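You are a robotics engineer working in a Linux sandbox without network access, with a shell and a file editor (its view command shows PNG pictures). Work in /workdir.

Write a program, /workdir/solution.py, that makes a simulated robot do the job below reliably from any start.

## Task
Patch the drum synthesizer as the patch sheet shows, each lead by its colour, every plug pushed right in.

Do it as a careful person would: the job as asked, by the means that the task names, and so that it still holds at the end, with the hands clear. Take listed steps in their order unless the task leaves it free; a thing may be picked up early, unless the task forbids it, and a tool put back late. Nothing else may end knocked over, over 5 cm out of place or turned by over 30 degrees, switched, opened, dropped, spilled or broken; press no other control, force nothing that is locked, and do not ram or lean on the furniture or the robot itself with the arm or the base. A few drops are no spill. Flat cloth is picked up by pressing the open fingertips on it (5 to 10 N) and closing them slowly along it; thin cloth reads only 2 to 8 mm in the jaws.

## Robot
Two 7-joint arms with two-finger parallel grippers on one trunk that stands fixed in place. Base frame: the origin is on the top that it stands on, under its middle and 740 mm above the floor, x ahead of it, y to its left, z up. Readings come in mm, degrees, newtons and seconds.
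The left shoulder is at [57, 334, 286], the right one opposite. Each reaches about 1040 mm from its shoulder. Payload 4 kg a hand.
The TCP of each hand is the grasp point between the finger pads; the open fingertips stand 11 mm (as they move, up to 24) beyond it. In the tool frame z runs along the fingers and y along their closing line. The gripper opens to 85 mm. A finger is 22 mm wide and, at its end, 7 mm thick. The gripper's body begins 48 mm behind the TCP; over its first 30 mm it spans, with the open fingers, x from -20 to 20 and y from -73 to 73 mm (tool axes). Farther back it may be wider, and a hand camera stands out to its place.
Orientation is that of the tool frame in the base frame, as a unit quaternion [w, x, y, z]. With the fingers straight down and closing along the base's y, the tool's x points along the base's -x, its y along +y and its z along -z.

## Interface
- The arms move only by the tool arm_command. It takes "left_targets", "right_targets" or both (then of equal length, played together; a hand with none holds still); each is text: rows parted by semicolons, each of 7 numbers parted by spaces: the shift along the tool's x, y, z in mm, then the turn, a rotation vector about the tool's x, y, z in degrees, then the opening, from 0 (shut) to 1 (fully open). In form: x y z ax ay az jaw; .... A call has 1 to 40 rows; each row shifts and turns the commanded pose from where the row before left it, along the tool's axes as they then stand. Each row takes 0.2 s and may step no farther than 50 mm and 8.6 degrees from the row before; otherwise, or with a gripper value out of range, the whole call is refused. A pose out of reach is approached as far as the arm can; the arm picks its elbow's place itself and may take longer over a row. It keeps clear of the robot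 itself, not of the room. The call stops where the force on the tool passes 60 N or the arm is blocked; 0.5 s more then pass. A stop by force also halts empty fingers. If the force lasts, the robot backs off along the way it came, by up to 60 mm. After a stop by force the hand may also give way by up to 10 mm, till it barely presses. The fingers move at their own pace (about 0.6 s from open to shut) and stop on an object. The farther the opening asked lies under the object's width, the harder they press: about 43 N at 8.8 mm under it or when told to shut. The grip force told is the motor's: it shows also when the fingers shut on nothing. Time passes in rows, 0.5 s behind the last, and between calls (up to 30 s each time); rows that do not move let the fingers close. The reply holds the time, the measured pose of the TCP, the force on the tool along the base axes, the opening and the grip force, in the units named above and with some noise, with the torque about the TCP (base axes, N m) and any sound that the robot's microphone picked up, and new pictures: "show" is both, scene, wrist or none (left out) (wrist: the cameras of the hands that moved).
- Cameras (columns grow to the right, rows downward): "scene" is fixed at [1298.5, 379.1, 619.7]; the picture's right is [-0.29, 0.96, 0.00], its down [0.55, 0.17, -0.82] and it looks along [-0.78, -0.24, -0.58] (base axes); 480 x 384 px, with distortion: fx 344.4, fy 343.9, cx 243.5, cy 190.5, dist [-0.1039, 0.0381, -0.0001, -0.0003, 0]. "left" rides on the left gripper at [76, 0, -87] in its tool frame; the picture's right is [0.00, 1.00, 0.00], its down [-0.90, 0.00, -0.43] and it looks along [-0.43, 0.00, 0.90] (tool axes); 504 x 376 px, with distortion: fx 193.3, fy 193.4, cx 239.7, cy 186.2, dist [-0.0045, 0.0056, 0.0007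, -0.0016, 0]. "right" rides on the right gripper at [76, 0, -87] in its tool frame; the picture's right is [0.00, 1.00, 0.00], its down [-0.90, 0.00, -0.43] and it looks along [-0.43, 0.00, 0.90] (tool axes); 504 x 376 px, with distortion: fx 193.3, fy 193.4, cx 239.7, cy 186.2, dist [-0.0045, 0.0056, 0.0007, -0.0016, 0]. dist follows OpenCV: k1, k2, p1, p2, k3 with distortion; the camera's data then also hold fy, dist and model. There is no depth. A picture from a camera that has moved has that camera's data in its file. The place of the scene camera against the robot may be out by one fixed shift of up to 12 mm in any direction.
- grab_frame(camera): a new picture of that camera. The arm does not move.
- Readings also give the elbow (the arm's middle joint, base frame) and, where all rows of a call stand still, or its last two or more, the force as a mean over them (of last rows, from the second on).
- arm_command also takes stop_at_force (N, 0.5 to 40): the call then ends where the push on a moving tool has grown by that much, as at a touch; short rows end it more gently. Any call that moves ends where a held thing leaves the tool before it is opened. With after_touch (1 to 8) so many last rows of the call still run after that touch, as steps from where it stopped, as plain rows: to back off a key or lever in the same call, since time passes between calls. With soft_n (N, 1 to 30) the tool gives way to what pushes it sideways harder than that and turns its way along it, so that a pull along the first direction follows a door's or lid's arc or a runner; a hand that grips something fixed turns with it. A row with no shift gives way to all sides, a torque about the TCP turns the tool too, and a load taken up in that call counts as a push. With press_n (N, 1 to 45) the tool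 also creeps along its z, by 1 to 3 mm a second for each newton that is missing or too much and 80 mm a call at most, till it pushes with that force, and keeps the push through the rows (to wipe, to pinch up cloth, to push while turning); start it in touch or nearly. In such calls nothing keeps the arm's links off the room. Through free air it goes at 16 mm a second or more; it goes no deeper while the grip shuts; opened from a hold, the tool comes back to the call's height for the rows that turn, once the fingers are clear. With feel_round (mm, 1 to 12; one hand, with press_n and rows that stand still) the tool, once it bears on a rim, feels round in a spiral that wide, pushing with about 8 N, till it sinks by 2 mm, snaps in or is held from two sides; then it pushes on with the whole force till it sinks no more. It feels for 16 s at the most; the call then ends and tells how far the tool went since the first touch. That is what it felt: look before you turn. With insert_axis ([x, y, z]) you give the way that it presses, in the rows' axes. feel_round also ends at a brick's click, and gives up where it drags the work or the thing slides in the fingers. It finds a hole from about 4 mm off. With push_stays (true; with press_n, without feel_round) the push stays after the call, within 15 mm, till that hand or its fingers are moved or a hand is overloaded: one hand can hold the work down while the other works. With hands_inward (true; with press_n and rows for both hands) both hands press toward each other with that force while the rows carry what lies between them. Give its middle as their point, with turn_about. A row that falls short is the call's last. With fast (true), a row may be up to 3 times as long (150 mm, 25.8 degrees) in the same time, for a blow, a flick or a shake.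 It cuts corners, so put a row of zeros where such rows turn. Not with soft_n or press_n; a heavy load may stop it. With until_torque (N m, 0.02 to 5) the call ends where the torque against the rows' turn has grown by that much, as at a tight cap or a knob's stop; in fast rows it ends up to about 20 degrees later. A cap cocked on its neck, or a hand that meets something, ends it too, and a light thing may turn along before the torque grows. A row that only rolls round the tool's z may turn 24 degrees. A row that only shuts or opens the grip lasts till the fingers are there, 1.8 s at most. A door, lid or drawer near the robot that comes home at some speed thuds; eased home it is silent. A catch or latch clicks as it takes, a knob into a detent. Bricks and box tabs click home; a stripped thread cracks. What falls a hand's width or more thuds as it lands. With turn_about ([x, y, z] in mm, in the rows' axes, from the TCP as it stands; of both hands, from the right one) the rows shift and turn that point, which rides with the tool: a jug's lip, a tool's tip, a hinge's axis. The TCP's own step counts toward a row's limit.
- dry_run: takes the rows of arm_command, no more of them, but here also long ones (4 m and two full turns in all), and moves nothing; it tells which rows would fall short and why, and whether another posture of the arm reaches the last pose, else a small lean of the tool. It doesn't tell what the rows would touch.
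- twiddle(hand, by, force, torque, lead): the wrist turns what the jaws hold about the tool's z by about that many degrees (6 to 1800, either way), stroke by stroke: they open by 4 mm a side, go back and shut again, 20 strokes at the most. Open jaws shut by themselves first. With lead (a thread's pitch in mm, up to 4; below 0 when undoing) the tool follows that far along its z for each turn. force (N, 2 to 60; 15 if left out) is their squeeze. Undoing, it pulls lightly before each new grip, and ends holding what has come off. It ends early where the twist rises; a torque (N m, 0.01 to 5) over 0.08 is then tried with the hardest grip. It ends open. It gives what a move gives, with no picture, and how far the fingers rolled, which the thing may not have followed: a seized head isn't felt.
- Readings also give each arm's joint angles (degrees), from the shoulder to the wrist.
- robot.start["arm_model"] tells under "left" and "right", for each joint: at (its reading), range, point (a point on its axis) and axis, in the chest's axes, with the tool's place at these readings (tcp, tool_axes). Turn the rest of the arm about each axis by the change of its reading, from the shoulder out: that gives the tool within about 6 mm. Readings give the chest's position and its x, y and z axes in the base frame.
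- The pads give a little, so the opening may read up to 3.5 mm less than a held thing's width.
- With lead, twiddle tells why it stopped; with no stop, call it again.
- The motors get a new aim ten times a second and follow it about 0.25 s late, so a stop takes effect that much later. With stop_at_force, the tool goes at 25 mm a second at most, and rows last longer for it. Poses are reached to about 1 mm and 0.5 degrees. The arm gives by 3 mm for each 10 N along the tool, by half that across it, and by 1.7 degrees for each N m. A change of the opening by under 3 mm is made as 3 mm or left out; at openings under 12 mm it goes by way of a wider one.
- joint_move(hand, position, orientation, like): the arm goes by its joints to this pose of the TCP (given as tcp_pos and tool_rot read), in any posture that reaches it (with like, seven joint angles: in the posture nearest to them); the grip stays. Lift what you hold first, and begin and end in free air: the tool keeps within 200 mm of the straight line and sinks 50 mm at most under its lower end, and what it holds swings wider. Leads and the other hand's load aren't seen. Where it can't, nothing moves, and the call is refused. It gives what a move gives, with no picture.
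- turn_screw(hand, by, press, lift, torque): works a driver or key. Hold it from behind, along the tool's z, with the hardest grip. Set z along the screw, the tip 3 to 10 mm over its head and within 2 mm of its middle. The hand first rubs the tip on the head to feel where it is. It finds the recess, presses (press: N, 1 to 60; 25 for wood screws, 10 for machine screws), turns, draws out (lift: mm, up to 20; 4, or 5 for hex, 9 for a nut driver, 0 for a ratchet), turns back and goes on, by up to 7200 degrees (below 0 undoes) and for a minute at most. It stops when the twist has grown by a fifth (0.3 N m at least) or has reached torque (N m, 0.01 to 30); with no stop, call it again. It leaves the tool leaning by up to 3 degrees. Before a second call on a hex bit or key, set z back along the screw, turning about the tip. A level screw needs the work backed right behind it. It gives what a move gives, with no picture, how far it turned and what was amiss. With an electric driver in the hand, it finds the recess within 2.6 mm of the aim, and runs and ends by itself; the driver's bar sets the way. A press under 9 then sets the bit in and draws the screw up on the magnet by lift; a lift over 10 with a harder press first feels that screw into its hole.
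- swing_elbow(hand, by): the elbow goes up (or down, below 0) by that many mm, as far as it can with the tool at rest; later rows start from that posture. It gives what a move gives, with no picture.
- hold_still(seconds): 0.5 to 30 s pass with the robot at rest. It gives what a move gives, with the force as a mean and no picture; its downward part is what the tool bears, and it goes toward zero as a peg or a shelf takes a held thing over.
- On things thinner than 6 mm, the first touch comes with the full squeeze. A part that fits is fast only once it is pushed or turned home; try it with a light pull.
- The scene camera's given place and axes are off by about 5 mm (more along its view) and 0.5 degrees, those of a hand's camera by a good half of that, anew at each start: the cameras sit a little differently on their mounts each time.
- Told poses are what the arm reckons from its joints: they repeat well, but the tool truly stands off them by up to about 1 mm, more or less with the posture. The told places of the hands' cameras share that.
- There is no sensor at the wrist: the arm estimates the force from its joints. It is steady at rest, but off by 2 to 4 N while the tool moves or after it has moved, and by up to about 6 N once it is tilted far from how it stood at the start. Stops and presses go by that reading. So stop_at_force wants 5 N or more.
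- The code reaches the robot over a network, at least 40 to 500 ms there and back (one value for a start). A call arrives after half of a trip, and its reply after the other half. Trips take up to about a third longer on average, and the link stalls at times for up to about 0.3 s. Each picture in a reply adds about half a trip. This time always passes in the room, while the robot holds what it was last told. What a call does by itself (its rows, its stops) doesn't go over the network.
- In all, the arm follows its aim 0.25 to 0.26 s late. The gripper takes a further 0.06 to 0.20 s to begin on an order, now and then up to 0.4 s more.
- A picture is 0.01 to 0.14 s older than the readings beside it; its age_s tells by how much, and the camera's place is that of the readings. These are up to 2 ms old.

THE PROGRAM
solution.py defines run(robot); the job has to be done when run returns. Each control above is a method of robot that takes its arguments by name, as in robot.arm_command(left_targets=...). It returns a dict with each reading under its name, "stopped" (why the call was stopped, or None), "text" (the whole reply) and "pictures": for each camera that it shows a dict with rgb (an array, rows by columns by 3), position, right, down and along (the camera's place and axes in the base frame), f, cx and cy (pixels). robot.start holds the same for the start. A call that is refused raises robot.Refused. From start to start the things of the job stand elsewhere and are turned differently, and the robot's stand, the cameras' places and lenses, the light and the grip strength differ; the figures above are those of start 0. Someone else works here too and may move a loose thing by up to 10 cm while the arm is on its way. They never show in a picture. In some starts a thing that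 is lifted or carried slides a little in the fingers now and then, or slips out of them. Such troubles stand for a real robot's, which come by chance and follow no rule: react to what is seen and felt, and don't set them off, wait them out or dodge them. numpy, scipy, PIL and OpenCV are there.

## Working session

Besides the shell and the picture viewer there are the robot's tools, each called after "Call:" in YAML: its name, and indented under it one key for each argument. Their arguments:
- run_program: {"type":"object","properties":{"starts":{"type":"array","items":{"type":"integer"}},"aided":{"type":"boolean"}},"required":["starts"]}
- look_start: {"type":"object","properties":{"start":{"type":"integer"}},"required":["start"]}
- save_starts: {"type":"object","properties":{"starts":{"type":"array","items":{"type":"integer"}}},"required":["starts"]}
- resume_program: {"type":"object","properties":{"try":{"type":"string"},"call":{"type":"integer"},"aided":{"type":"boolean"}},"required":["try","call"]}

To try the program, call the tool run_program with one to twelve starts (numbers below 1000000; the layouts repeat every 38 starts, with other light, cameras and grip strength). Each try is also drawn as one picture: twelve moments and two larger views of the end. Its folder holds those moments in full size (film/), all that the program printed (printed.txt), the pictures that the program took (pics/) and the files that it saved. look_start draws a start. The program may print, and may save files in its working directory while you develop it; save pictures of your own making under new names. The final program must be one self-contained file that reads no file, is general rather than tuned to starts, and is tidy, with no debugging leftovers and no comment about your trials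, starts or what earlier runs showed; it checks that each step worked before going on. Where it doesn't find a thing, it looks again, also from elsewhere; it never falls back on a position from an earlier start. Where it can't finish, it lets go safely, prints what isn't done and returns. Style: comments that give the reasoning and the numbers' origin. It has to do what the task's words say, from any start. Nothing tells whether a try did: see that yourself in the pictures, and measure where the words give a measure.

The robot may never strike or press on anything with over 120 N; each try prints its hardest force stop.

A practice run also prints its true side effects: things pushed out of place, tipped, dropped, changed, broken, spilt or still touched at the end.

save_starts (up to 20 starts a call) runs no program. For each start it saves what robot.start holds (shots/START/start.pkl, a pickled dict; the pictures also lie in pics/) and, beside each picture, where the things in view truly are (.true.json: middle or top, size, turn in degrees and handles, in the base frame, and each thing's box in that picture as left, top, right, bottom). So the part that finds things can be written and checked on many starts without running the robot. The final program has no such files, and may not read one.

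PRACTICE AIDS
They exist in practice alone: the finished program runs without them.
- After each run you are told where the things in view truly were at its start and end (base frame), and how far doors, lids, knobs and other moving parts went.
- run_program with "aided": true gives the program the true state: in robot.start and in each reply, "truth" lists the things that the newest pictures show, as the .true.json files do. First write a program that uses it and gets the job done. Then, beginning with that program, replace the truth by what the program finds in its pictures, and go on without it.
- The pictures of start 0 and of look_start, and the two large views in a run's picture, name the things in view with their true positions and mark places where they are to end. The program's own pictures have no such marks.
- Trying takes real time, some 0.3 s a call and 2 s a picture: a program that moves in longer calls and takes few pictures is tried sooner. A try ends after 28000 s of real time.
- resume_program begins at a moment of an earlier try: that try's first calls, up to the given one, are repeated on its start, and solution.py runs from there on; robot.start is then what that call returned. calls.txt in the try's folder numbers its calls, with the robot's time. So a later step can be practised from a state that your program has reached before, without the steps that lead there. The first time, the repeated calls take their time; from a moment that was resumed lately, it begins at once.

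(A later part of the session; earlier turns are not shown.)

```bash
cd /workdir && ls && wc -l src/* && cat b.sh fin.sh && cat src/10_core*
```

```text
__pycache__
b.sh
dev
fin.sh
mont.py
pics
runs
shots
solution.py
src
src_018
src_022
src_024
src_025
src_old1
start0
t1.py
t2.py
t3.py
t4.py
t5.py
tr.py
v
  219 src/10_core.py
  176 src/20_arm.py
  237 src/30_panel.py
  307 src/40_leads.py
  131 src/50_room.py
  815 src/60_job.py
 1885 total
#!/bin/bash
# b.sh extra-files...: builds solution.py
cd /workdir; cat src/*.py "$@" > solution.py; python -m py_compile solution.py
#!/bin/bash
# builds the final solution.py: the sources without their notes
cd /workdir; cat src/*.py | grep -v -E '^\s*note\(' > solution.py; python -m py_compile solution.py; grep -n -E 'note\(|_why' solution.py; awk 'length>120{print FILENAME": "FNR": "length}' solution.py
"""Patches the drum synthesizer as its patch sheet shows.

The arm nearer to the synthesizer finds the panel, reads the sheet and then takes
one plug after another from where it lies. Over the jack the hand's camera measures
how the plug sits in the fingers. The pin is felt into the jack and let go, and the
fingertips press the plug home from above, which also tells how deep it sits. A cord
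that has got under a plug is combed out. The synthesizer stands loose, so wherever
a cord could catch on the hand, the hand moves by feel.
"""
import contextlib
import copy
import functools
import itertools
from collections import Counter, deque, namedtuple

import cv2
import numpy as np
from scipy.optimize import least_squares, minimize
from scipy.spatial.transform import Rotation

UP = np.array([0.0, 0.0, 1.0])


class Trouble(Exception):
    """A step did not work; the caller may look again and retry."""


class Snag(Trouble):
    """The hand, or the lead in it, was held back on its way."""


# ---------------------------------------------------------------------------
# Geometry. Lengths are in mm and angles in degrees, in the base frame.
# ---------------------------------------------------------------------------

def unit(v):
    return v / np.linalg.norm(v, axis=-1, keepdims=True)


def heading(yaw):
    return np.array([np.cos(np.radians(yaw)), np.sin(np.radians(yaw)), 0.0])


def yaw_of(v):
    return np.degrees(np.arctan2(v[1], v[0]))


def wrap(angle):
    return (angle + 180.0) % 360.0 - 180.0


def turn(rotvec):
    return cv2.Rodrigues(np.radians(np.asarray(rotvec, float)))[0]


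def turn_between(first, second):
    """Rotation vector from one attitude to another, in the axes of the first."""
    return np.degrees(Rotation.from_matrix(first.T @ second).as_rotvec())


def box_distance(points, low, high):
    """Signed distance from a box whose edges run along the points' axes."""
    d = np.maximum(np.subtract(low, points), np.subtract(points, high))
    return np.linalg.norm(np.maximum(d, 0), axis=-1) + np.minimum(d.max(-1), 0)


def segment_distance(points, a, b):
    t = np.clip((points - a) @ (b - a) / ((b - a) @ (b - a)), 0, 1)
    return np.linalg.norm(points - a - t[..., None] * (b - a), axis=-1)


class Pose(namedtuple('Pose', 'p yaw pitch')):
    """A tool pose with a level closing line, which is all that this job needs.

    The hand's camera is on the side that yaw points to. At pitch 0 the fingers
    point down; a positive pitch swings them toward yaw, so the camera is on top.
    """

    @property
    def R(self):
        c, s = np.cos(np.radians(self.pitch)), np.sin(np.radians(self.pitch))
        h = heading(self.yaw)
        return np.column_stack([h * c + UP * s, (h[1], -h[0], 0.0), h * s - UP * c])

    def moved(self, by):
        return self._replace(p=self.p + by)

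    def at_height(self, z):
        return self.moved(UP * (z - self.p[2]))

    def apart(self, other):
        """A distance in which a degree counts as much as it moves the camera."""
        return np.linalg.norm([*(self.p - other.p), 2 * (self.yaw - other.yaw), 2 * (self.pitch - other.pitch)])

    def to_base(self, points):
        return self.p + np.asarray(points, float) @ self.R.T

    @staticmethod
    def placing(tool_point, place, yaw, pitch):
        """The pose that brings a point of the tool to a place."""
        return Pose(place - Pose(np.zeros(3), yaw, pitch).to_base(tool_point), yaw, pitch)


def trace(poses, step=40.0, swing=8.0):
    """Poses along straight legs, without the first, no more than a step apart."""
    out = []
    for a, b in zip(poses, poses[1:]):
        angle = np.hypot(b.yaw - a.yaw, b.pitch - a.pitch)
        n = int(np.ceil(max(np.linalg.norm(b.p - a.p) / step, angle / swing, 1)))
        out += [Pose(*(x + (y - x) * k / n for x, y in zip(a, b))) for k in range(1, n + 1)]
    return out


# ---------------------------------------------------------------------------
# The hand's shape, in the tool frame, for clearances and for what it hides.
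# ---------------------------------------------------------------------------

CAMERA = np.array([76.0, 0.0, -87.0])
HALF_FINGER = 11.0


def fingertip(opening):
    """How far the tips stand beyond the TCP: each swings on a link of 57.5 mm."""
    return np.sqrt(57.5 ** 2 - (opening / 2 - 5.5) ** 2) - 33.0


def hand_parts(opening):
    """The corners of convex parts, measured in pictures of one hand by the other."""
    y, z = opening / 2, fingertip(opening)
    knuckle = np.array([62.0, -87.0]) + np.array([-5.0, 21.0]) * (85 - opening) / 71
    finger = [
        (11, [(y, z), (y + 7, z), (y + 13, z - 9), (y, z - 38), (y + 13, z - 34)]),
        (13, [(y, z - 38), (y + 11, z - 28), (y + 31, z - 47), (y + 2, z - 51)]),
        (11, [(y + 20, z - 52), (y + 31, z - 47), knuckle + (7, 0), knuckle - (10, 10)]),
        (19, [(y + 1, z - 42), (y + 13, z - 42), (21, -80), (6, -80)])]
    parts = [np.array([(sx * half, sy * a, b) for sx in (-1, 1) for a, b in outline])
             for half, outline in finger for sy in (-1, 1)]
    ring = np.array([heading(a) for a in range(0, 360, 45)])
    parts.append(np.array([(sx * a, sy * b, c) for sx in (-1, 1) for sy in (-1, 1)
                           for a, b, c in ((18, 20, -48), (20, 43, -78), (34, 32, -105))]))
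    parts.append(np.vstack([ring * 40 + UP * -105, ring * 45 + UP * -200]))
    parts.append(np.vstack([ring * 45 + UP * -200, ring * 48 + UP * -340]))
    parts.append(np.array(list(itertools.product((35, 77), (-47, 47), (-166, -141)))))
    parts.append(np.array(list(itertools.product((-58, -30), (-15, 15), (-120, -81)))))
    parts.append(np.array([(a, sy * 15, b) for sy in (-1, 1)
                           for a, b in ((88, -80), (62, -92), (74, -118), (100, -106))]))
    return parts


@functools.lru_cache(None)
def hand_points(opening):
    """Points on the parts' edges and diagonals, closer together than a plug is wide."""
    out = []
    for part in hand_parts(opening):
        for a, b in itertools.combinations(part, 2):
            out.append(np.linspace(a, b, int(np.linalg.norm(b - a) / (6 if a[2] > -150 else 30)) + 2))
    points = np.vstack(out)
    cells = np.round(points / np.clip(np.round(-points[:, 2:] / 12), 2, 14)).astype(int)
    return np.vstack([points[np.unique(cells, axis=0, return_index=True)[1]], *hand_parts(opening)])


# ---------------------------------------------------------------------------
# Pictures
# ---------------------------------------------------------------------------

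class View:
    """A picture with its camera's place, which calibration may correct."""

    def __init__(self, name, picture, gains=1, mount=np.zeros(6)):
        self.name, self.lens, self.mount = name, picture, mount
        self.rgb = np.asarray(picture['rgb'], np.float32) * gains
        self.told = (np.array(picture['position'], float),
                     np.array([picture[k] for k in ('right', 'down', 'along')], float))
        self.correct(0)
        self.seen = np.ones(self.rgb.shape[:2], np.float32)

    def correct(self, error):
        """Applies the mount's error and a further one: a shift and a turn in the camera's axes."""
        (position, axes), error = self.told, self.mount + error
        self.position, self.axes = position + error[:3] @ axes, turn(error[3:]).T @ axes

    def in_tool(self, p, R):
        """The view in the frame of the tool that carries the camera."""
        view = copy.copy(self)
        view.told = (self.told[0] - p) @ R, self.told[1] @ R
        view.correct(0)
        return view

    def project(self, points):
        c = (np.asarray(points) - self.position) @ self.axes.T
        depth = np.maximum(c[..., 2], 1e-3)
        # Far outside the picture the lens polynomial would fold back into it.
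        x, y = np.clip(c[..., 0] / depth, -2, 2), np.clip(c[..., 1] / depth, -2, 2)
        k1, k2, p1, p2, k3 = self.lens['dist']
        r = x * x + y * y
        gain = 1 + r * (k1 + r * (k2 + r * k3))
        return np.stack([
            self.lens['cx'] + self.lens['f'] * (x * gain + 2 * p1 * x * y + p2 * (r + 2 * x * x)),
            self.lens['cy'] + self.lens['fy'] * (y * gain + 2 * p2 * x * y + p1 * (r + 2 * y * y))], -1)

    def sample(self, image, points):
        """An image's values at a 2-D array of points in the room; 0 outside it."""
        uv = self.project(points).astype(np.float32)
        return cv2.remap(image, uv[..., 0], uv[..., 1], cv2.INTER_LINEAR)

    def hide(self, parts):
        """Marks the pixels behind convex parts as telling nothing."""
        for part in parts:
            a, b = np.triu_indices(len(part), 1)
            points = np.vstack([part[a] + (part[b] - part[a]) * t for t in np.linspace(0, 1, 6)])
            c = (points - self.position) @ self.axes.T
            points = points[(c[:, 2] > 8) & (np.abs(c[:, :2]).max(1) < 2 * c[:, 2])]
            if len(points) > 2:
                hull = cv2.convexHull(np.round(self.project(points) * 8).astype(np.int32))
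                cv2.fillConvexPoly(self.seen, hull, 0.0, shift=3)


def plane_grid(origin, across, down, us, vs):
    return origin + np.asarray(us)[None, :, None] * across + np.asarray(vs)[:, None, None] * down
```

```bash
cd /workdir && cat src/20_arm* src/30_panel*
```

```text
# ---------------------------------------------------------------------------
# The arms
# ---------------------------------------------------------------------------

FULL_OPENING = 85.0
UPPER_ARM, FOREARM, TOOL_LENGTH = 421.0, 314.0, 310.0       # between the arm model's joints
EASY_SPAN = 710.0   # from shoulder to wrist; in a straighter arm the elbow hangs low and swings about
STILL = np.zeros(6)
TOUCH = 7.0     # N: over the reading's error of 4, under the 10 that drag the synthesizer


class Arm:
    """One arm: its readings, its moves and its camera."""

    def __init__(self, robot, name, readings):
        self.robot, self.name, self.readings = robot, name, readings
        second_joint = robot.start['arm_model'][name]['point'][1]
        self.shoulder = readings['chest position'] + second_joint @ np.array(readings['chest axes'])
        self.opening = min(self.width, FULL_OPENING)
        self.mount = np.zeros(6)
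        self.gains = np.ones(3, np.float32)
        self.heard = ''

    def reading(self, what):
        return np.array(self.readings[f'{self.name}_{what}'], float)

    @property
    def p(self):
        return self.reading('tcp_pos')

    @property
    def R(self):
        return Rotation.from_quat(self.reading('tool_rot'), scalar_first=True).as_matrix()

    @property
    def width(self):
        return float(self.reading('gripper_width'))

    @property
    def force(self):
        return self.reading('force')

    @property
    def stopped_by_force(self):
        return 'force' in (self.readings.get('stopped') or '')

    @property
    def contorted(self):
        """Long turns of the hand can tip the shoulder over, and the elbow then hangs low. They can
        also bend the wrist the other way, and its last joint then ends where the hand looks ahead."""
        angles = self.reading('joint angles')
        return abs(wrap(angles[0] + self.outward(self.p))) > 100 or angles[5] < 0

    def outward(self, place):
        return yaw_of(place - self.shoulder)

    def unwound(self, pose):
        """The pose with its yaw counted within the last joint's range, whose
        middle lies where the camera is on the side away from the shoulder."""
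        outward = self.outward(pose.p)
        return pose._replace(yaw=outward + wrap(pose.yaw - outward))

    @property
    def pose(self):
        R = self.R
        return self.unwound(Pose(self.p, yaw_of(R[:, 1]) + 90, np.degrees(np.arctan2(R[2, 0], -R[2, 2]))))

    def parts(self):
        return [self.p + part @ self.R.T for part in hand_parts(min(self.width, FULL_OPENING))]

    def joints(self, pose):
        """The shoulder, the elbow and the wrist, with the elbow as high as it can be."""
        wrist = pose.to_base((0, 0, -TOOL_LENGTH))
        span, axis = np.linalg.norm(wrist - self.shoulder), unit(wrist - self.shoulder)
        along = min((UPPER_ARM ** 2 - FOREARM ** 2 + span ** 2) / (2 * span), UPPER_ARM)
        elbow = self.shoulder + along * axis + np.sqrt(UPPER_ARM ** 2 - along ** 2) * unit(UP - axis * axis[2])
        return self.shoulder, elbow, wrist

    def spare_reach(self, pose):
        return EASY_SPAN - np.linalg.norm(self.joints(pose)[2] - self.shoulder)

    def drawn_in(self, pose):
        """The pose, moved toward the shoulder if the arm would be too straight there."""
        for _ in range(2):
            pose = pose.moved(heading(self.outward(self.joints(pose)[2])) * min(self.spare_reach(pose), 0))
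        return pose

    def lift_elbow(self):
        """The arm lets its elbow sink when the hand turns; this brings it back up."""
        lack = self.joints(self.pose)[1][2] - self.reading('elbow')[2]
        if lack > 25:
            with contextlib.suppress(self.robot.Refused):
                self.readings.update(self.robot.swing_elbow(hand=self.name, by=float(lack)))
                note('  elbow', lack, self.joints(self.pose)[1][2] - self.reading('elbow')[2], self.reading('joint angles'))

    def targets(self, rows):
        jaw = self.opening / FULL_OPENING
        return {f'{self.name}_targets': ';'.join(' '.join(f'{v:.3f}' for v in (*row, jaw)) for row in rows)}

    def rows_along(self, poses, step=48.0, swing=8.4):
        """Rows from here through the poses, a little under the interface's limits."""
        p, R, rows = self.p, self.R, []
        for pose in trace([self.pose, *map(self.unwound, poses)], step, swing):
            shift, rotation = pose.p - p, turn_between(R, pose.R)
            n = int(np.linalg.norm(rotation) / (swing + 0.1)) + 1
            for _ in range(n):
                rows.append(np.r_[shift @ R, rotation] / n)
                R = R @ turn(rotation / n)
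            p = pose.p
        return rows

    def reaches(self, *poses):
        """Whether the arm could follow this path from where it is."""
        rows = self.rows_along(poses, step=250.0, swing=25.0)
        return 'fall short' not in self.robot.dry_run(**self.targets(rows[:40]))['text']

    def call(self, rows, **options):
        """Sends rows; tells why the call stopped, if it did."""
        self.heard = ''
        for first in range(0, len(rows), 40):
            self.readings.update(self.robot.arm_command(**self.targets(rows[first:first + 40]), **options))
            lines = self.readings['text'].splitlines()
            self.heard += ' '.join(line for line in lines if line.startswith('heard'))
            why = self.readings['stopped'] or next((line for line in lines if 'out of reach' in line), None)
            if why:
                return why
        return None

    def go(self, *poses, step=48.0, **options):
        """Moves through poses and comes to rest, or raises why it didn't."""
        why = self.call(self.rows_along(poses, step) + [STILL], **options)
        if why:
            raise Trouble(why)

    def feel(self, *poses, step=10.0, patience=3):
        """Moves until something holds the hand back; tells whether it got through.

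        The reading's own error can stop it too, but not twice at one place.
        """
        ahead, stops = trace([self.pose, *map(self.unwound, poses)], step, 4.0), []
        while self.call(self.rows_along(ahead) + [STILL], stop_at_force=TOUCH):
            here = self.pose
            note('  stop', str(self.readings['stopped'])[17:70], here.p, here.yaw, here.pitch, self.force, 'to', ahead[-1].p)
            if len(stops) == patience or any(here.apart(stop) < 18 for stop in stops):
                return False
            stops.append(here)
            ahead = ahead[np.argmin([pose.apart(here) for pose in ahead]) + 1:] or ahead[-1:]
        return True

    def set_fingers(self, opening):
        self.opening = opening
        self.call([STILL])

    def wait(self, seconds):
        for left in range(seconds, 0, -30):
            self.readings.update(self.robot.hold_still(seconds=min(left, 30)))

    def unfold(self, pose):
        """Goes by the joints to a pose, with the elbow up and no joint near its end."""
        outward = self.outward(pose.p)
        like = [-outward, 35, 0, 75, 0, 60, wrap(outward - pose.yaw)]
        try:
            self.readings.update(self.robot.joint_move(
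                hand=self.name, position=pose.p.tolist(), like=[float(angle) for angle in like],
                orientation=Rotation.from_matrix(pose.R).as_quat(scalar_first=True).tolist()))
        except self.robot.Refused:
            return False
        return np.linalg.norm(self.p - pose.p) < 10

    def picture(self):
        reply = self.robot.grab_frame(camera=self.name)
        view = View(self.name, reply['pictures'][self.name], self.gains, self.mount)
        view.hide(self.parts())
        return view


# ---------------------------------------------------------------------------
# The synthesizer and its patch sheet. Both carry the same drawing; its sizes
# were measured in calibrated pictures. On the drawing u runs to the right and
# v to the front, from the first jack of the first module.
# ---------------------------------------------------------------------------

JACK_PITCH = np.array([56.0, 46.0])
JACKS = list(itertools.product(range(4), range(4)))     # (module, row)
KNOB_V = -47.0
PANEL_Z = 61.0                                          # a 50 mm case on an 11 mm board
BOARD_Z = 11.0
DRAWING_MIDDLE = np.array([84.0, 48.0])
MODULE_COLOURS = np.array([(238, 220, 178), (172, 190, 190), (235, 186, 146), (186, 196, 138)], np.float32)
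MOUNT_ERROR = np.repeat([2.0, 0.3], 3)                  # as the interface tells them
POSTURE_ERROR = np.repeat([0.6, 0.12], 3)
SHEET_SCALE = 1.08
SHEET_LEAN = 30.0
SHEET_EDGES = ((-48.0, -114.0), (378.0, 191.0))         # an A3 page, in mm from its first jack


def drawing(u, v, frame):
    """The panel's coloured modules, jacks and knobs inside a frame of one colour."""
    module = np.clip(np.round(u / JACK_PITCH[0]), 0, 3)
    row = np.clip(np.round(v / JACK_PITCH[1]), 0, 3)
    du = u - module * JACK_PITCH[0]
    image = MODULE_COLOURS[module.astype(int)]
    image[np.hypot(du, v - row * JACK_PITCH[1]) < 5.5] = 70
    image[np.hypot(du, v - KNOB_V) < 10.5] = 50
    off = np.maximum(np.abs(u - DRAWING_MIDDLE[0]) - 112, np.abs(v - DRAWING_MIDDLE[1]) - 116)
    image[off > 0] = 50
    image[off > 6] = frame
    return image, (off < 11).astype(np.float32)


def tints(rgb):
    """Log brightness and two log colour ratios: a cast only shifts these."""
    r, g, b = np.moveaxis(np.log(rgb + 12.0), -1, 0)
    return np.stack([(r + g + b) / 6, (r - b) * 2, (g - (r + b) / 2) * 4], -1).astype(np.float32)


def likeness(image, template, mask):
    """Normalised correlation of a masked colour template at every place."""
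    n = mask.sum()
    template = (template - np.tensordot(mask, template, 2) / n) * mask[..., None]
    power = cv2.matchTemplate((image * image).sum(2), mask, cv2.TM_CCORR)
    for channel in cv2.split(image):
        power -= cv2.matchTemplate(channel, mask, cv2.TM_CCORR) ** 2 / n
    match = cv2.matchTemplate(image, template.astype(np.float32), cv2.TM_CCORR)
    return match / np.sqrt(np.maximum(power, n * 0.02) * (template ** 2).sum())


def peak(scores):
    """The highest value and its column and row, to a fraction of a cell."""
    j, i = np.unravel_index(scores.argmax(), scores.shape)
    place = np.array([i, j], float)
    for k, line in enumerate((scores[j, max(i - 1, 0):i + 2], scores[max(j - 1, 0):j + 2, i])):
        if len(line) == 3:
            place[k] += (line[0] - line[2]) / (2 * (line[0] + line[2] - 2 * line[1]) - 1e-9)
    return scores[j, i], place


class Panel:
    """Where the synthesizer stands."""

    def __init__(self, origin, yaw):
        self.origin, self.yaw = np.array(origin, float), yaw
        self.right, self.front = heading(yaw), heading(yaw - 90)

    def place(self, u, v, z=None):
        p = self.origin + u * self.right + v * self.front
        return p if z is None else np.array([p[0], p[1], z])

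    def jack(self, jack):
        return self.place(*JACK_PITCH * jack)

    def grid(self, us, vs):
        return plane_grid(self.origin, self.right, self.front, us, vs)

    def local(self, points):
        """Points as u, v and the height over the table."""
        return (points - self.origin * (1, 1, 0)) @ np.array([self.right, self.front, UP]).T

    @property
    def middle(self):
        return self.place(*DRAWING_MIDDLE)

    @staticmethod
    def around(middle, yaw):
        return Panel(middle - Panel(np.zeros(3), yaw).middle, yaw)

    def moved(self, shift, swing):
        return Panel.around(self.middle + (*shift, 0), self.yaw + swing)


def search_panel(view, middle, reach, yaws, cell):
    """Looks for the panel in a top view of its plane; gives a score and a Panel."""
    n = int(175 / cell)
    span = np.arange(-int(reach / cell) - n, int(reach / cell) + n + 1) * cell
    grid = plane_grid(np.array([*middle[:2], PANEL_Z]), heading(0), heading(90), span, span)
    image = tints(view.sample(view.rgb, grid))
    seen = view.sample(view.seen, grid) > 0.5
    if not seen.any():
        return 0.0, None
    image[~seen] = image[seen].mean(0)
    offsets = plane_grid(np.zeros(3), heading(0), heading(90), *[np.arange(-n, n + 1) * cell] * 2)
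    best = 0.0, None
    for yaw in yaws:
        right, front = heading(yaw), heading(yaw - 90)
        template, mask = drawing(offsets @ right + DRAWING_MIDDLE[0], offsets @ front + DRAWING_MIDDLE[1], 50)
        score, place = peak(likeness(image, tints(cv2.GaussianBlur(template, (0, 0), 0.8)), mask))
        if score > best[0]:
            best = score, Panel.around(grid[n, n] + (*place * cell, 0), yaw)
    return best


def spot_jacks(view, panel, reach, jacks=JACKS):
    """The pixels of the empty jacks that lie within reach of where they should."""
    cell, half = 0.5, 10.0
    span = np.arange(-half - reach, half + reach + cell / 2, cell)
    grey = view.rgb.mean(2)
    found = {}
    for jack in jacks:
        centre = panel.jack(jack)
        grid = plane_grid(centre, panel.right, panel.front, span, span)
        n = int(round(reach / cell))
        if view.sample(view.seen, grid[n:-n, n:-n]).min() < 0.5:
            continue
        # A 7 mm hole in a grey 15 mm ring, blurred as the camera's pixels blur it.
        r = np.hypot(*np.meshgrid(span[n:-n], span[n:-n]))
        ring = np.select([r < 3.5, r < 7.5], [0.0, 0.55], 1.0).astype(np.float32)
        pixels = view.project([centre, centre + panel.right, centre + panel.front])
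        blur = np.clip(0.8 / cell / np.linalg.norm(pixels[1:] - pixels[0], axis=1), 0.7, 6)
        ring = cv2.GaussianBlur(ring, (0, 0), blur[0], sigmaY=blur[1])
        score, place = peak(cv2.matchTemplate(view.sample(grey, grid), ring, cv2.TM_CCOEFF_NORMED))
        du, dv = place * cell - reach
        if score > 0.85 and max(abs(du), abs(dv)) < reach - cell:
            found[jack] = view.project(centre + du * panel.right + dv * panel.front)
    return found


def jack_misses(view, panel, jacks):
    """In units of the 0.25 pixels to which a jack is found."""
    return (view.project([panel.jack(j) for j in jacks]) - list(jacks.values())).ravel() / 0.25


def adjust(panel, sightings, mount_error=np.zeros(6)):
    """Fits the panel's pose to the jacks seen in views, and with it the camera's
    mount, by as much as that may be off.

    Each view may be off a little by itself, since the arm stands off its told
    pose. Gives the panel, the mount's change and the rms miss in pixels.
    """
    spread = np.r_[10.0, 10.0, 2.0, mount_error, np.tile(POSTURE_ERROR, len(sightings))]

    def unpack(offsets):
        x = offsets * spread
        return panel.moved(x[:2], x[2]), x[3:9], x[9:].reshape(-1, 6)

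    def misses(offsets):
        trial, mount, postures = unpack(offsets)
        for (view, _), posture in zip(sightings, postures):
            view.correct(mount + posture)
        return np.concatenate([jack_misses(view, trial, jacks) for view, jacks in sightings] + [offsets])

    best = least_squares(misses, spread * 0, loss='soft_l1').x
    return *unpack(best)[:2], 0.25 * np.sqrt(np.mean(misses(best)[:-len(spread)] ** 2))


def white_balance(views, face):
    """The gains that give the modules on the panel or the sheet their own colours.
    Glare only adds light, so the darker half of the samples is used."""
    steps = np.arange(4)
    grid = face.grid(np.add.outer(steps * JACK_PITCH[0], (-18, 18)).ravel(), steps * JACK_PITCH[1])
    ratios = np.vstack([(view.sample(view.rgb, grid) / np.repeat(MODULE_COLOURS, 2, 0))
                        [view.sample(view.seen, grid) > 0.5] for view in views])
    if len(ratios) < 8:
        return np.ones(3, np.float32)
    level = ratios.mean(1)
    return (1 / np.median(ratios[level <= np.median(level)], 0)).astype(np.float32)


class Sheet:
    """Where the patch sheet stands: its first jack, its turn and its lean."""

    def __init__(self, origin, yaw, lean):
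        self.origin, self.yaw, self.lean = np.array(origin, float), yaw, lean
        self.right = heading(yaw)
        self.down = heading(yaw - 90) * np.sin(np.radians(lean)) - UP * np.cos(np.radians(lean))
        self.normal = np.cross(self.down, self.right)

    def grid(self, us, vs):
        return plane_grid(self.origin, self.right * SHEET_SCALE, self.down * SHEET_SCALE, us, vs)

    @property
    def corners(self):
        return plane_grid(self.origin, self.right, self.down, *zip(*SHEET_EDGES)).reshape(-1, 3)

    def distance(self, points):
        """From the page, and from the stand that fills the wedge behind it."""
        (left, top), (right, bottom) = SHEET_EDGES
        local = (points - self.origin) @ np.array([self.right, self.down, self.normal]).T
        depth = 5 + np.clip(local[..., 1] - top, 0, None) * np.tan(np.radians(self.lean))
        local[..., 2] = np.where(local[..., 2] < 0, np.minimum(local[..., 2] + depth, 0), local[..., 2])
        return box_distance(local, (left, top, -1), (right, bottom + 20, 1))


def search_sheet(view, panel):
    """Looks for the sheet, which stands on the table behind the synthesizer."""
    cell = 4.0
    us, vs = np.arange(-44, 213, cell), np.arange(-80, 177, cell)
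    template, mask = drawing(*np.meshgrid(us, vs), (225, 205, 185))
    template = tints(cv2.GaussianBlur(template, (0, 0), 0.8))
    # The dots, which differ from patch to patch, are left out of the match.
    for jack in JACKS:
        mask[np.hypot(*np.meshgrid(us - jack[0] * JACK_PITCH[0], vs - jack[1] * JACK_PITCH[1])) < 13] = 0
    image = tints(view.rgb)
    best = 0.0, None
    wide, tall = np.arange(-500, 400, cell), np.arange(-120, 217, cell)
    height = SHEET_EDGES[1][1] * np.cos(np.radians(SHEET_LEAN))
    for swing, v in itertools.product(range(-24, 25, 4), range(-400, -150, 15)):
        sheet = Sheet(panel.place(-200, v, height), panel.yaw + swing, SHEET_LEAN)
        score, place = peak(likeness(view.sample(image, sheet.grid(wide, tall)), template, mask))
        if score > best[0]:
            du, dv = place * cell + (wide[0] - us[0], tall[0] - vs[0])
            best = score, Sheet(sheet.grid([du], [dv])[0, 0], sheet.yaw, sheet.lean)
    if best[1] is None:
        return best

    def unlike(x):
        return -likeness(view.sample(image, Sheet(x[:3], *x[3:]).grid(us, vs)), template, mask)[0, 0]

    x = np.r_[best[1].origin, best[1].yaw, best[1].lean]
    fit = minimize(unlike, x, method='Nelder-Mead', options=dict(
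        initial_simplex=np.vstack([x, x + np.diag([6, 6, 6, 3, 3])]), xatol=0.2, fatol=1e-4))
    return -fit.fun, Sheet(fit.x[:3], *fit.x[3:])
```

```bash
cd /workdir && cat src/40_leads* src/50_room*
```

```text
# ---------------------------------------------------------------------------
# The leads. A plug is a chrome pin, a coloured barrel and a black strain
# relief; sizes and colours were measured in calibrated, balanced pictures.
# ---------------------------------------------------------------------------

PIN, BARREL, RELIEF = 30.0, 28.0, 10.0
PIN_RADIUS, RADIUS, RELIEF_RADIUS = 3.1, 7.0, 4.4
LEAD_COLOURS = {'red': (195, 62, 52), 'blue': (50, 80, 150), 'yellow': (240, 195, 45),
                'green': (55, 125, 55), 'purple': (110, 55, 150), 'white': (235, 228, 212)}
WOOD, DARK_WOOD, BOARD_COLOUR = (180, 135, 80), (90, 50, 30), (120, 97, 78)


class Plug(namedtuple('Plug', 'middle axis')):
    """The middle of the barrel and the direction of the pin."""

    @property
    def tip(self):
        return self.middle + self.axis * (BARREL / 2 + PIN)

    @property
    def tail(self):
        return self.middle - self.axis * (BARREL / 2 + RELIEF)

    def in_tool(self, p, R):
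        return Plug((self.middle - p) @ R, self.axis @ R)

    def in_base(self, p, R):
        return Plug(p + R @ self.middle, R @ self.axis)

    @property
    def lowest(self):
        """The height of the lowest point: of the tip, or of a rim of the barrel."""
        rise = self.axis[..., 2]
        rim = -BARREL / 2 * np.abs(rise) - RADIUS * np.sqrt(1 - rise ** 2)
        return self.middle[..., 2] + np.minimum(rim, (BARREL / 2 + PIN - PIN_RADIUS) * rise - PIN_RADIUS)

    def distance(self, points):
        end = self.axis * (BARREL / 2 - RADIUS / 2)
        return np.minimum(segment_distance(points, self.middle - end, self.middle + end) - RADIUS,
                          segment_distance(points, self.tail, self.tip) - PIN_RADIUS)


class Find(namedtuple('Find', 'score plug view')):
    """What may be a loose plug. One in clear view scores 4 to 6, anything else under 3.8."""

    @property
    def sure(self):
        return self.score > 3.8


def hue(rgb):
    """Two log colour ratios, which shade hardly changes."""
    return tints(np.asarray(rgb, np.float32))[..., 1:] / np.float32((2, 3))


def ramp(value, none, full):
    return np.clip((value - none) / (full - none), 0, 1)


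def colourness(rgb, colour):
    """From 0 to 1, how much nearer each pixel is to a lead's colour than to any other."""
    rivals = [value for name, value in LEAD_COLOURS.items() if name != colour] + [WOOD, DARK_WOOD]
    if colour != 'white':
        rivals += [BOARD_COLOUR, *MODULE_COLOURS]
    hues = hue(rgb)
    own, *others = [np.linalg.norm(hues - hue(value), axis=-1) for value in [LEAD_COLOURS[colour]] + rivals]
    share = ramp(np.min(others, 0) - own, -0.3, 0.3)
    return share * ramp(rgb.mean(-1), 90, 160) if colour == 'white' else share


def darkness(rgb):
    return ramp(rgb.max(-1), 120, 60)


def read_patch(view, sheet):
    """The two jacks of each colour, from the dots on the sheet's drawing."""
    span = np.arange(-7.0, 7.5)
    disc = np.hypot(*np.meshgrid(span, span)) <= 7
    rgb = view.rgb * white_balance([view], sheet)
    patch = {}
    for jack in JACKS:
        grid = sheet.grid(span + jack[0] * JACK_PITCH[0], span + jack[1] * JACK_PITCH[1])
        if view.sample(view.seen, grid).min() < 0.5:
            raise Trouble('a part of the sheet is hidden')
        # Another lead's line may cross a dot, but covers less than half of it.
        dot = view.sample(rgb, grid)
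        share, colour = max((colourness(dot, colour)[disc].mean(), colour) for colour in LEAD_COLOURS)
        if share > (0.7 if colour == 'white' else 0.4):
            patch.setdefault(colour, []).append(jack)
    if not patch or any(len(jacks) != 2 for jacks in patch.values()):
        raise Trouble('the dots on the sheet do not pair up')
    return patch


def plug_layers(view, colour):
    """A picture prepared for Outlines: its log colours; and how much a pixel or one beside
    it has the colour, how dark it is, whether it is seen, and how much it has the colour itself."""
    own = colourness(view.rgb, colour)
    return (np.dstack([np.log(view.rgb + 25), view.seen]),
            np.dstack([cv2.dilate(own, np.ones((3, 3))), darkness(view.rgb), view.seen, own]))


class Outlines:
    """Many poses of a plug, and how well one picture bears each of them out."""

    def __init__(self, view, layers, plugs):
        self.view, self.layers, self.plugs = view, layers, plugs
        sight = plugs.middle - view.position
        self.pixel = np.linalg.norm(sight, axis=1)[:, None, None] / view.lens['f']
        self.sight = unit(sight)[:, None]
        self.side = unit(np.cross(plugs.axis[:, None], self.sight))
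        self.ahead = np.cross(self.sight, self.side)        # along the axis as the picture shows it
        self.near = np.cross(plugs.axis[:, None], self.side)

    def at(self, along, across=0.0):
        along, across = (a.ravel()[:, None] for a in np.broadcast_arrays(along, across))
        return self.plugs.middle[:, None] + along * self.plugs.axis[:, None] + across * self.side

    def arc(self, toward, degrees, count):
        angles = np.radians(np.linspace(-degrees, degrees, count))[:, None]
        return np.sin(angles) * self.side + np.cos(angles) * toward

    def contrast(self, points, outward):
        """How much the picture changes across an outline, and whether it is seen there."""
        inner, outer = (self.view.sample(self.layers[0], points + outward * self.pixel * k) for k in (-0.9, 0.9))
        step = inner[..., :3] - outer[..., :3]
        # A change of colour tells more than one of brightness, which shadows make too.
        return np.linalg.norm(step - 0.6 * step.mean(-1, keepdims=True), axis=-1), inner[..., 3] * outer[..., 3]

    def relief(self):
        return self.view.sample(self.layers[1], self.at(-BARREL / 2 - np.linspace(4, RELIEF - 2, 3), [[-1], [1]]))

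    def lying(self):
        """The features of a loose plug: its outline, its barrel's colour and its dark relief.
        Each counts above 0 where it is there, below 0 where it is not, and 0 where it is hidden."""
        def edge(points, outward, coloured):
            step, seen = self.contrast(points, outward)
            weight = 0.25 + 0.75 * self.view.sample(self.layers[1], points)[..., 0] if coloured else 1.0
            return np.mean((weight * step / (step + 0.18) - 0.25) * seen, 1)

        half, features = BARREL / 2, []
        facing = np.sum(self.plugs.axis[:, None] * self.sight, 2, keepdims=True)
        for sign, neck in ((-1, RELIEF_RADIUS), (1, PIN_RADIUS)):
            # On an end that faces the camera, the colour goes on to the pin or relief.
            rim = self.arc(self.near, 45, 5) * np.where(sign * facing < 0, neck, RADIUS)
            features += [
                edge(self.at(np.linspace(2 - half, half - 2, 9), sign * RADIUS), sign * self.side, True),
                edge(self.at(sign * half) + rim, sign * self.ahead, True),
                edge(self.at(half + np.linspace(3, PIN - 4, 9), sign * PIN_RADIUS), sign * self.side, False)]
        fill = self.view.sample(self.layers[1], self.at(np.linspace(3 - half, half - 3, 6), [[-3.5], [3.5]]))
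        relief = self.relief()
        return np.array(features + [np.mean((fill[..., 0] - 0.6) * fill[..., 2], 1),
                                    np.mean((relief[..., 1] - 0.6) * relief[..., 2], 1)])

    def held(self):
        """The score of a plug in the fingers. Their shade spoils its colour, so only edges count;
        the barrel's rims and the pin's round end tell how far it has slid and turned."""
        def edge(points, outward):
            step, _ = self.contrast(points, outward)
            return np.mean(step / (step + 0.15), 1)

        half, tip = BARREL / 2, self.arc(self.ahead, 70, 9)
        score = self.relief()[..., 1].mean(1) + edge(self.at(half + PIN - PIN_RADIUS) + tip * PIN_RADIUS, tip)
        for along, degrees, radius in ((half, 60, RADIUS), (-half, 45, RADIUS), (-half, 40, RELIEF_RADIUS)):
            score += edge(self.at(along) + self.arc(self.near, degrees, 7) * radius, self.ahead)
        for sign in (-1, 1):
            score += 0.5 * edge(self.at(np.linspace(2 - half, half - 2, 9), sign * RADIUS), self.side)
            score += edge(self.at(half + np.linspace(8, PIN - 4, 9), sign * PIN_RADIUS), self.side)
        return score

    def standing(self):
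        """The score of a plug in a jack, by the outlines that tell its height: its foot and its shoulder."""
        def edge(points, outward):
            step, seen = self.contrast(points, outward)
            own = self.view.sample(self.layers[1], points - 1.2 * outward * self.pixel)[..., 3]
            return np.mean(own * step / (step + 0.25) * seen, 1)

        foot, shoulder, relief = self.at(BARREL / 2), self.at(-BARREL / 2), self.relief()
        return (edge(foot + self.arc(self.near, 60, 7) * RADIUS, self.ahead)
                + edge(shoulder + self.arc(self.near, 40, 5) * RELIEF_RADIUS, -self.ahead)
                + 0.5 * edge(shoulder + self.arc(-self.near, 75, 6)[:, [0, 1, 4, 5]] * RADIUS, -self.ahead)
                + 0.5 * np.mean(relief[..., 1] * relief[..., 2], 1))


def best_near(guess, frame, spread, score, count):
    """The plug near a guess that scores best, as a batch of one.

    frame holds three directions: along the guess, and two across it. spread
    tells how far the guess may be off along them (mm), and how far it may point
    off toward the last two (degrees). Ever narrower clouds of poses are tried,
    each drawn round the best of the one before. score is given their offsets
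    too, in units of the spread.
    """
    def plugs(x):
        return Plug(guess.middle + x[:, :3] @ frame, unit(guess.axis + np.radians(x[:, 3:]) @ frame[1:]))

    random = np.random.default_rng(0)
    mean, cover = np.zeros(5), np.diag(np.square(spread))
    for share in (1, 2.5, 4, 5, 5, 7, 7, 7, 7):
        x = random.multivariate_normal(mean, cover, int(count / share))
        best = x[np.argsort(score(plugs(x), x / spread))[-30:]]
        mean, cover = best.mean(0), 1.3 * np.cov(best.T) + 0.1 * cover
    return plugs(mean[None])


def fit_plug(views, colour, guess, frame, spread, ground=None):
    """The loose plug near a guess that the views bear out best, and the evidence in each.
    Where the height of the ground is given, a plug that rests on it is preferred."""
    layers = [plug_layers(view, colour) for view in views]

    def evidence(plugs):
        return np.array([Outlines(view, layer, plugs).lying() for view, layer in zip(views, layers)])

    def score(plugs, offsets):
        over = 0 if ground is None else plugs.lowest - ground
        return (evidence(plugs).sum((0, 1)) - 0.02 * np.sum(offsets ** 2, 1)
                - np.maximum(-0.15 * over, 0.04 * np.minimum(over, 8)))

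    best = best_near(guess, frame, spread, score, 1500)
    return Plug(best.middle[0], best.axis[0]), evidence(best)[..., 0]


def fit_held(views, colour, guess):
    """The plug in the fingers, from views in the tool frame.

    Flat pads let it slide and turn between them, but hardly across them. It
    mostly sits as it was taken, yet a pull on its cord can turn it far.
    """
    layers = [plug_layers(view, colour) for view in views]
    closing = np.array([0.0, 1.0, 0.0])

    def score(plugs, offsets):
        return (np.mean([Outlines(view, layer, plugs).held() for view, layer in zip(views, layers)], 0)
                - 0.06 * np.sum(np.log1p(offsets ** 2 * (2, 2, 4, 2, 20)), 1))

    frame = np.array([guess.axis, closing, np.cross(guess.axis, closing)])
    best = best_near(guess, frame, (4, 1.1, 2.7, 2, 11), score, 5000)
    return Plug(best.middle[0], best.axis[0])


def convincing(evidence, least):
    """A plug in clear view scores 2 to 3; a cord, a print or a shadow mostly under 1.2."""
    return evidence.sum() > least and evidence[-2] > 0.1


def level_frame(plug):
    """Along a plug, level across it, and up across it."""
    side = unit(np.cross(UP, plug.axis))
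    return np.array([plug.axis, side, np.cross(plug.axis, side)])


def locate_plug(views, colour, guess, ground):
    """A loose plug, and the evidence in each view, from a guess that fits the first one.

    A single view hardly shows how near a plug is, or how far its cord lifts its tail.
    """
    sight = unit(guess.middle - views[0].position)
    side = unit(np.cross(sight, guess.axis))
    frame = np.array([np.cross(side, sight), side, sight])
    floor = ground(guess.middle)
    plug, evidence = fit_plug(views, colour, guess, frame, (2, 2, 10, 5, 15), floor)
    if len(views) > 1:
        plug, evidence = fit_plug(views, colour, plug, frame, (1.5, 1, 3, 3, 6), floor)
    return plug._replace(middle=plug.middle + UP * max(floor - plug.lowest, 0)), evidence


def search_plugs(view, colour, ground, lowest=0.0):
    """The plugs of a colour that lie in one picture on ground of at least a height, as Finds.

    A filter shaped like a plug is run over a top view, which is laid on the
    heights that ground gives. Its peaks are then put to the test of locate_plug.
    """
    cell = 2.0
    span = np.arange(-150, 151) * cell
    grid = plane_grid(view.position * (1, 1, 0), heading(0), heading(90), span, span)
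    grid[..., 2] = ground(grid) + RADIUS
    seen = view.sample(view.seen, grid)
    own = view.sample(colourness(view.rgb, colour), grid) * seen
    dark = view.sample(darkness(view.rgb), grid) * seen
    offsets = plane_grid(np.zeros(3), heading(0), heading(90), *[np.arange(-22, 23) * cell] * 2)

    def area(yaw, first, last, inner, outer):
        along, across = offsets @ heading(yaw), np.abs(offsets @ heading(yaw + 90))
        mask = (along >= first) & (along <= last) & (across >= inner) & (across <= outer)
        return mask.astype(np.float32) / mask.sum()

    yaws, half, scores = np.arange(0, 360, 10), BARREL / 2, []
    for yaw in yaws:
        barrel = area(yaw, 2 - half, half - 2, 0, RADIUS - 1.5)
        flanks = area(yaw, -half, half, RADIUS + 2, RADIUS + 7)
        relief = area(yaw, -half - RELIEF + 1, -half - 2, 0, 2.5)
        pin = area(yaw, half + 2, half + 20, 0, 2.5)
        cord = area(yaw, -half - RELIEF - 16, -half - RELIEF - 2, 0, 2)
        scores.append(cv2.filter2D(own, -1, barrel - 0.7 * flanks - 0.3 * relief + 0.3 * cord)
                      + cv2.filter2D(dark, -1, 0.5 * relief - 0.25 * pin - 0.25 * flanks))
    score, direction = np.max(scores, 0), yaws[np.argmax(scores, 0)]
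    peaks = np.argwhere((score == cv2.dilate(score, np.ones((7, 7)))) & (score > 0.8) & (grid[..., 2] > lowest))
    # The pale edges of the sheet pass for white more easily, and the panel's modules even more so.
    handicap = 0 if colour != 'white' else 1.5 if lowest else 0.9
    finds = []
    for at in sorted(map(tuple, peaks), key=lambda at: -score[at])[:5]:
        plug, evidence = locate_plug([view], colour, Plug(grid[at], heading(direction[at])), ground)
        if convincing(evidence[0], 1.1) and all(np.linalg.norm(plug.middle - find.plug.middle) > 10 for find in finds):
            finds.append(Find(2 * score[at] + evidence.sum() - handicap, plug, view))
    return sorted(finds, key=lambda find: -find.score)


# ---------------------------------------------------------------------------
# What the hand has to keep clear of, and the poses that follow from it
# ---------------------------------------------------------------------------

CASE = ((-40.0, -73.0, 0.0), (208.0, 168.0, PANEL_Z))           # u, v, height
BOARD = ((-373.0, -109.0, -20.0), (225.0, 202.0, BOARD_Z))
KNOBS = ((-12.0, KNOB_V - 12, 0.0), (180.0, KNOB_V + 12, PANEL_Z + 17))
CORD = 390.0                        # its length between the plugs
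RELEASE_OPENING = 20.0              # the fingers pass a barrel, a 5 mm cord does not pass between
DEEP_BITE, FLAT_BITE = 9.0, 6.3     # how far the fingers reach past a plug's axis; the ground allows the second


class Room:
    """The synthesizer, the sheet, and the plugs as they were last seen."""

    def __init__(self, panel):
        self.panel = panel
        self.board = panel          # the board stays, should the synthesizer shift on it
        self.sheet = None
        self.seated = {}            # jack: the colour of the plug that stands in it
        self.lying = {}             # colour: plugs

    def standing(self, jack):
        return Plug(self.panel.jack(jack) + UP * BARREL / 2, -UP)

    def anchors(self, colour):
        """Where a lead's cord leaves its seated plugs."""
        return [self.standing(jack).tail for jack in self.seated if self.seated[jack] == colour]

    def block(self, box):
        return np.array([self.panel.place(*corner) for corner in itertools.product(*zip(*box))])

    def ground(self, points):
        over = [box_distance(frame.local(points) * (1, 1, 0), *box) <= 0
                for frame, box in ((self.panel, CASE), (self.board, BOARD))]
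        return np.select(over, [PANEL_Z, BOARD_Z], 0.0)

    def gap(self, points, besides=None, nudge=0.0):
        """The least distance from the points to anything but one plug, less a margin
        for how well its place is known. The fingers may all but touch the ground,
        and may push loose plugs aside by the nudge."""
        if (points[:, 2] < self.ground(points) + 0.2).any():
            return -np.inf
        local = self.panel.local(points)
        gaps = [box_distance(local, *KNOBS) - 6, np.linalg.norm(points[:, :2], axis=1) - 90]    # the trunk
        if besides is None or self.ground(besides.middle) < PANEL_Z:
            gaps.append(box_distance(local, *CASE) - 4)
        if self.sheet:
            gaps.append(self.sheet.distance(points) - 25)
        low = points[points[:, 2] < PANEL_Z + 60]
        if len(low):
            gaps += [self.standing(jack).distance(low) - 1 for jack in self.seated]
            gaps += [plug.distance(low) - 1 + nudge for plug in itertools.chain(*self.lying.values())
                     if besides is None or np.linalg.norm(plug.middle - besides.middle) > 10]
        return min(gap.min() for gap in gaps)

    def clear(self, poses, opening, besides=None, nudge=0.0):
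        return all(self.gap(pose.to_base(hand_points(round(opening))), besides, nudge) > 0 for pose in poses)

    def arm_gap(self, shoulder, elbow, wrist):
        """From the sheet to the arm's links, which are about 95 mm thick, less a margin."""
        if self.sheet is None:
            return np.inf
        return min(self.sheet.distance(np.linspace(shoulder, elbow, 20)).min() - 60,
                   self.sheet.distance(np.linspace(elbow, wrist, 12)).min() - 65)

    def cord_clearance(self, pose):
        """From the cords, which leave the seated plugs straight up for some 40 mm."""
        points = pose.to_base(hand_points(round(RELEASE_OPENING)))
        tails = [self.standing(jack).tail for jack in self.seated]
        return min([segment_distance(points, tail, tail + UP * 40).min() for tail in tails] + [15.0])

    def among_loops(self, pose):
        """Whether a finished lead's cord is long enough to pass round a part of the hand."""
        points = pose.to_base(np.vstack(hand_parts(RELEASE_OPENING)))
        loops = [ends for ends in map(self.anchors, set(self.seated.values())) if len(ends) == 2]
        return any(np.linalg.norm(points[:, None] - ends, axis=2).sum(1).min() < CORD for ends in loops)


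# The parts that a plug can be held by: their place along it, and their thickness.
HANDLES = {'barrel': (0.0, 2 * RADIUS), 'relief': (-BARREL / 2 - 13, 2 * RELIEF_RADIUS),
           'pin': (BARREL / 2 + 16, 2 * PIN_RADIUS)}


class Grasp(namedtuple('Grasp', 'lean skew flipped handle bite', defaults=(0, False, 'barrel', DEEP_BITE))):
    """A way to take a plug.

    The hand leans back over the cord, so that it need not lie flat when the
    plug is upright; flipped, it leans over the pin. A skew swings the hand away
    from a wall, and the closing pads then turn the plug into line with them.
    """

    @property
    def opening(self):
        return HANDLES[self.handle][1] + 10 + abs(self.skew) / 5

    def pose(self, plug):
        ahead = (-1 if self.flipped else 1) * plug.axis @ turn(UP * self.skew).T
        up = level_frame(Plug(plug.middle, ahead))[2]
        # The finger's upper corner stays 6 mm short of the barrel's front.
        back = min(2 * HALF_FINGER * np.cos(np.radians(self.lean)) - BARREL / 2 + 6, HALF_FINGER)
        corner = plug.middle + HANDLES[self.handle][0] * plug.axis - back * ahead - self.bite * up
        return Pose.placing((-HALF_FINGER, 0, fingertip(2 * RADIUS)), corner,
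                            yaw_of(ahead), self.lean + np.degrees(np.arcsin(ahead[2])))

    def deepest(self, plug, ground):
        """The same grasp with as deep a bite as the ground allows, which keeps the plug from turning."""
        deep = self._replace(bite=DEEP_BITE)
        corners = deep.pose(plug).to_base([(x, y * self.opening, fingertip(2 * RADIUS))
                                           for x in (-HALF_FINGER, HALF_FINGER) for y in (-0.8, 0.8)])
        lack = np.max(ground(corners) + RADIUS - FLAT_BITE - corners[:, 2])
        return deep._replace(bite=DEEP_BITE - max(lack, 0) / level_frame(plug)[2, 2])

    def held(self):
        """The plug in the tool frame, once the fingers have shut."""
        plug = Plug(np.zeros(3), heading(0))
        pose = self._replace(skew=0).pose(plug)
        return plug.in_tool(pose.p, pose.R)


def upright(held, tip, yaw):
    """The pose that holds a plug pin down, with its tip at a place."""
    return Pose.placing(held.tip, tip, yaw, np.degrees(np.arctan2(held.axis[2], held.axis[0])) - 90)


def winding(path, anchor):
    """How far a held lead's cord, which starts out behind the hand, ends up wound round it."""
    angles = [yaw_of(anchor - pose.p) - pose.yaw - 180 for pose in trace(path)]
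    return abs(np.unwrap([wrap(angles[0]), *angles], period=360)[-1])
```

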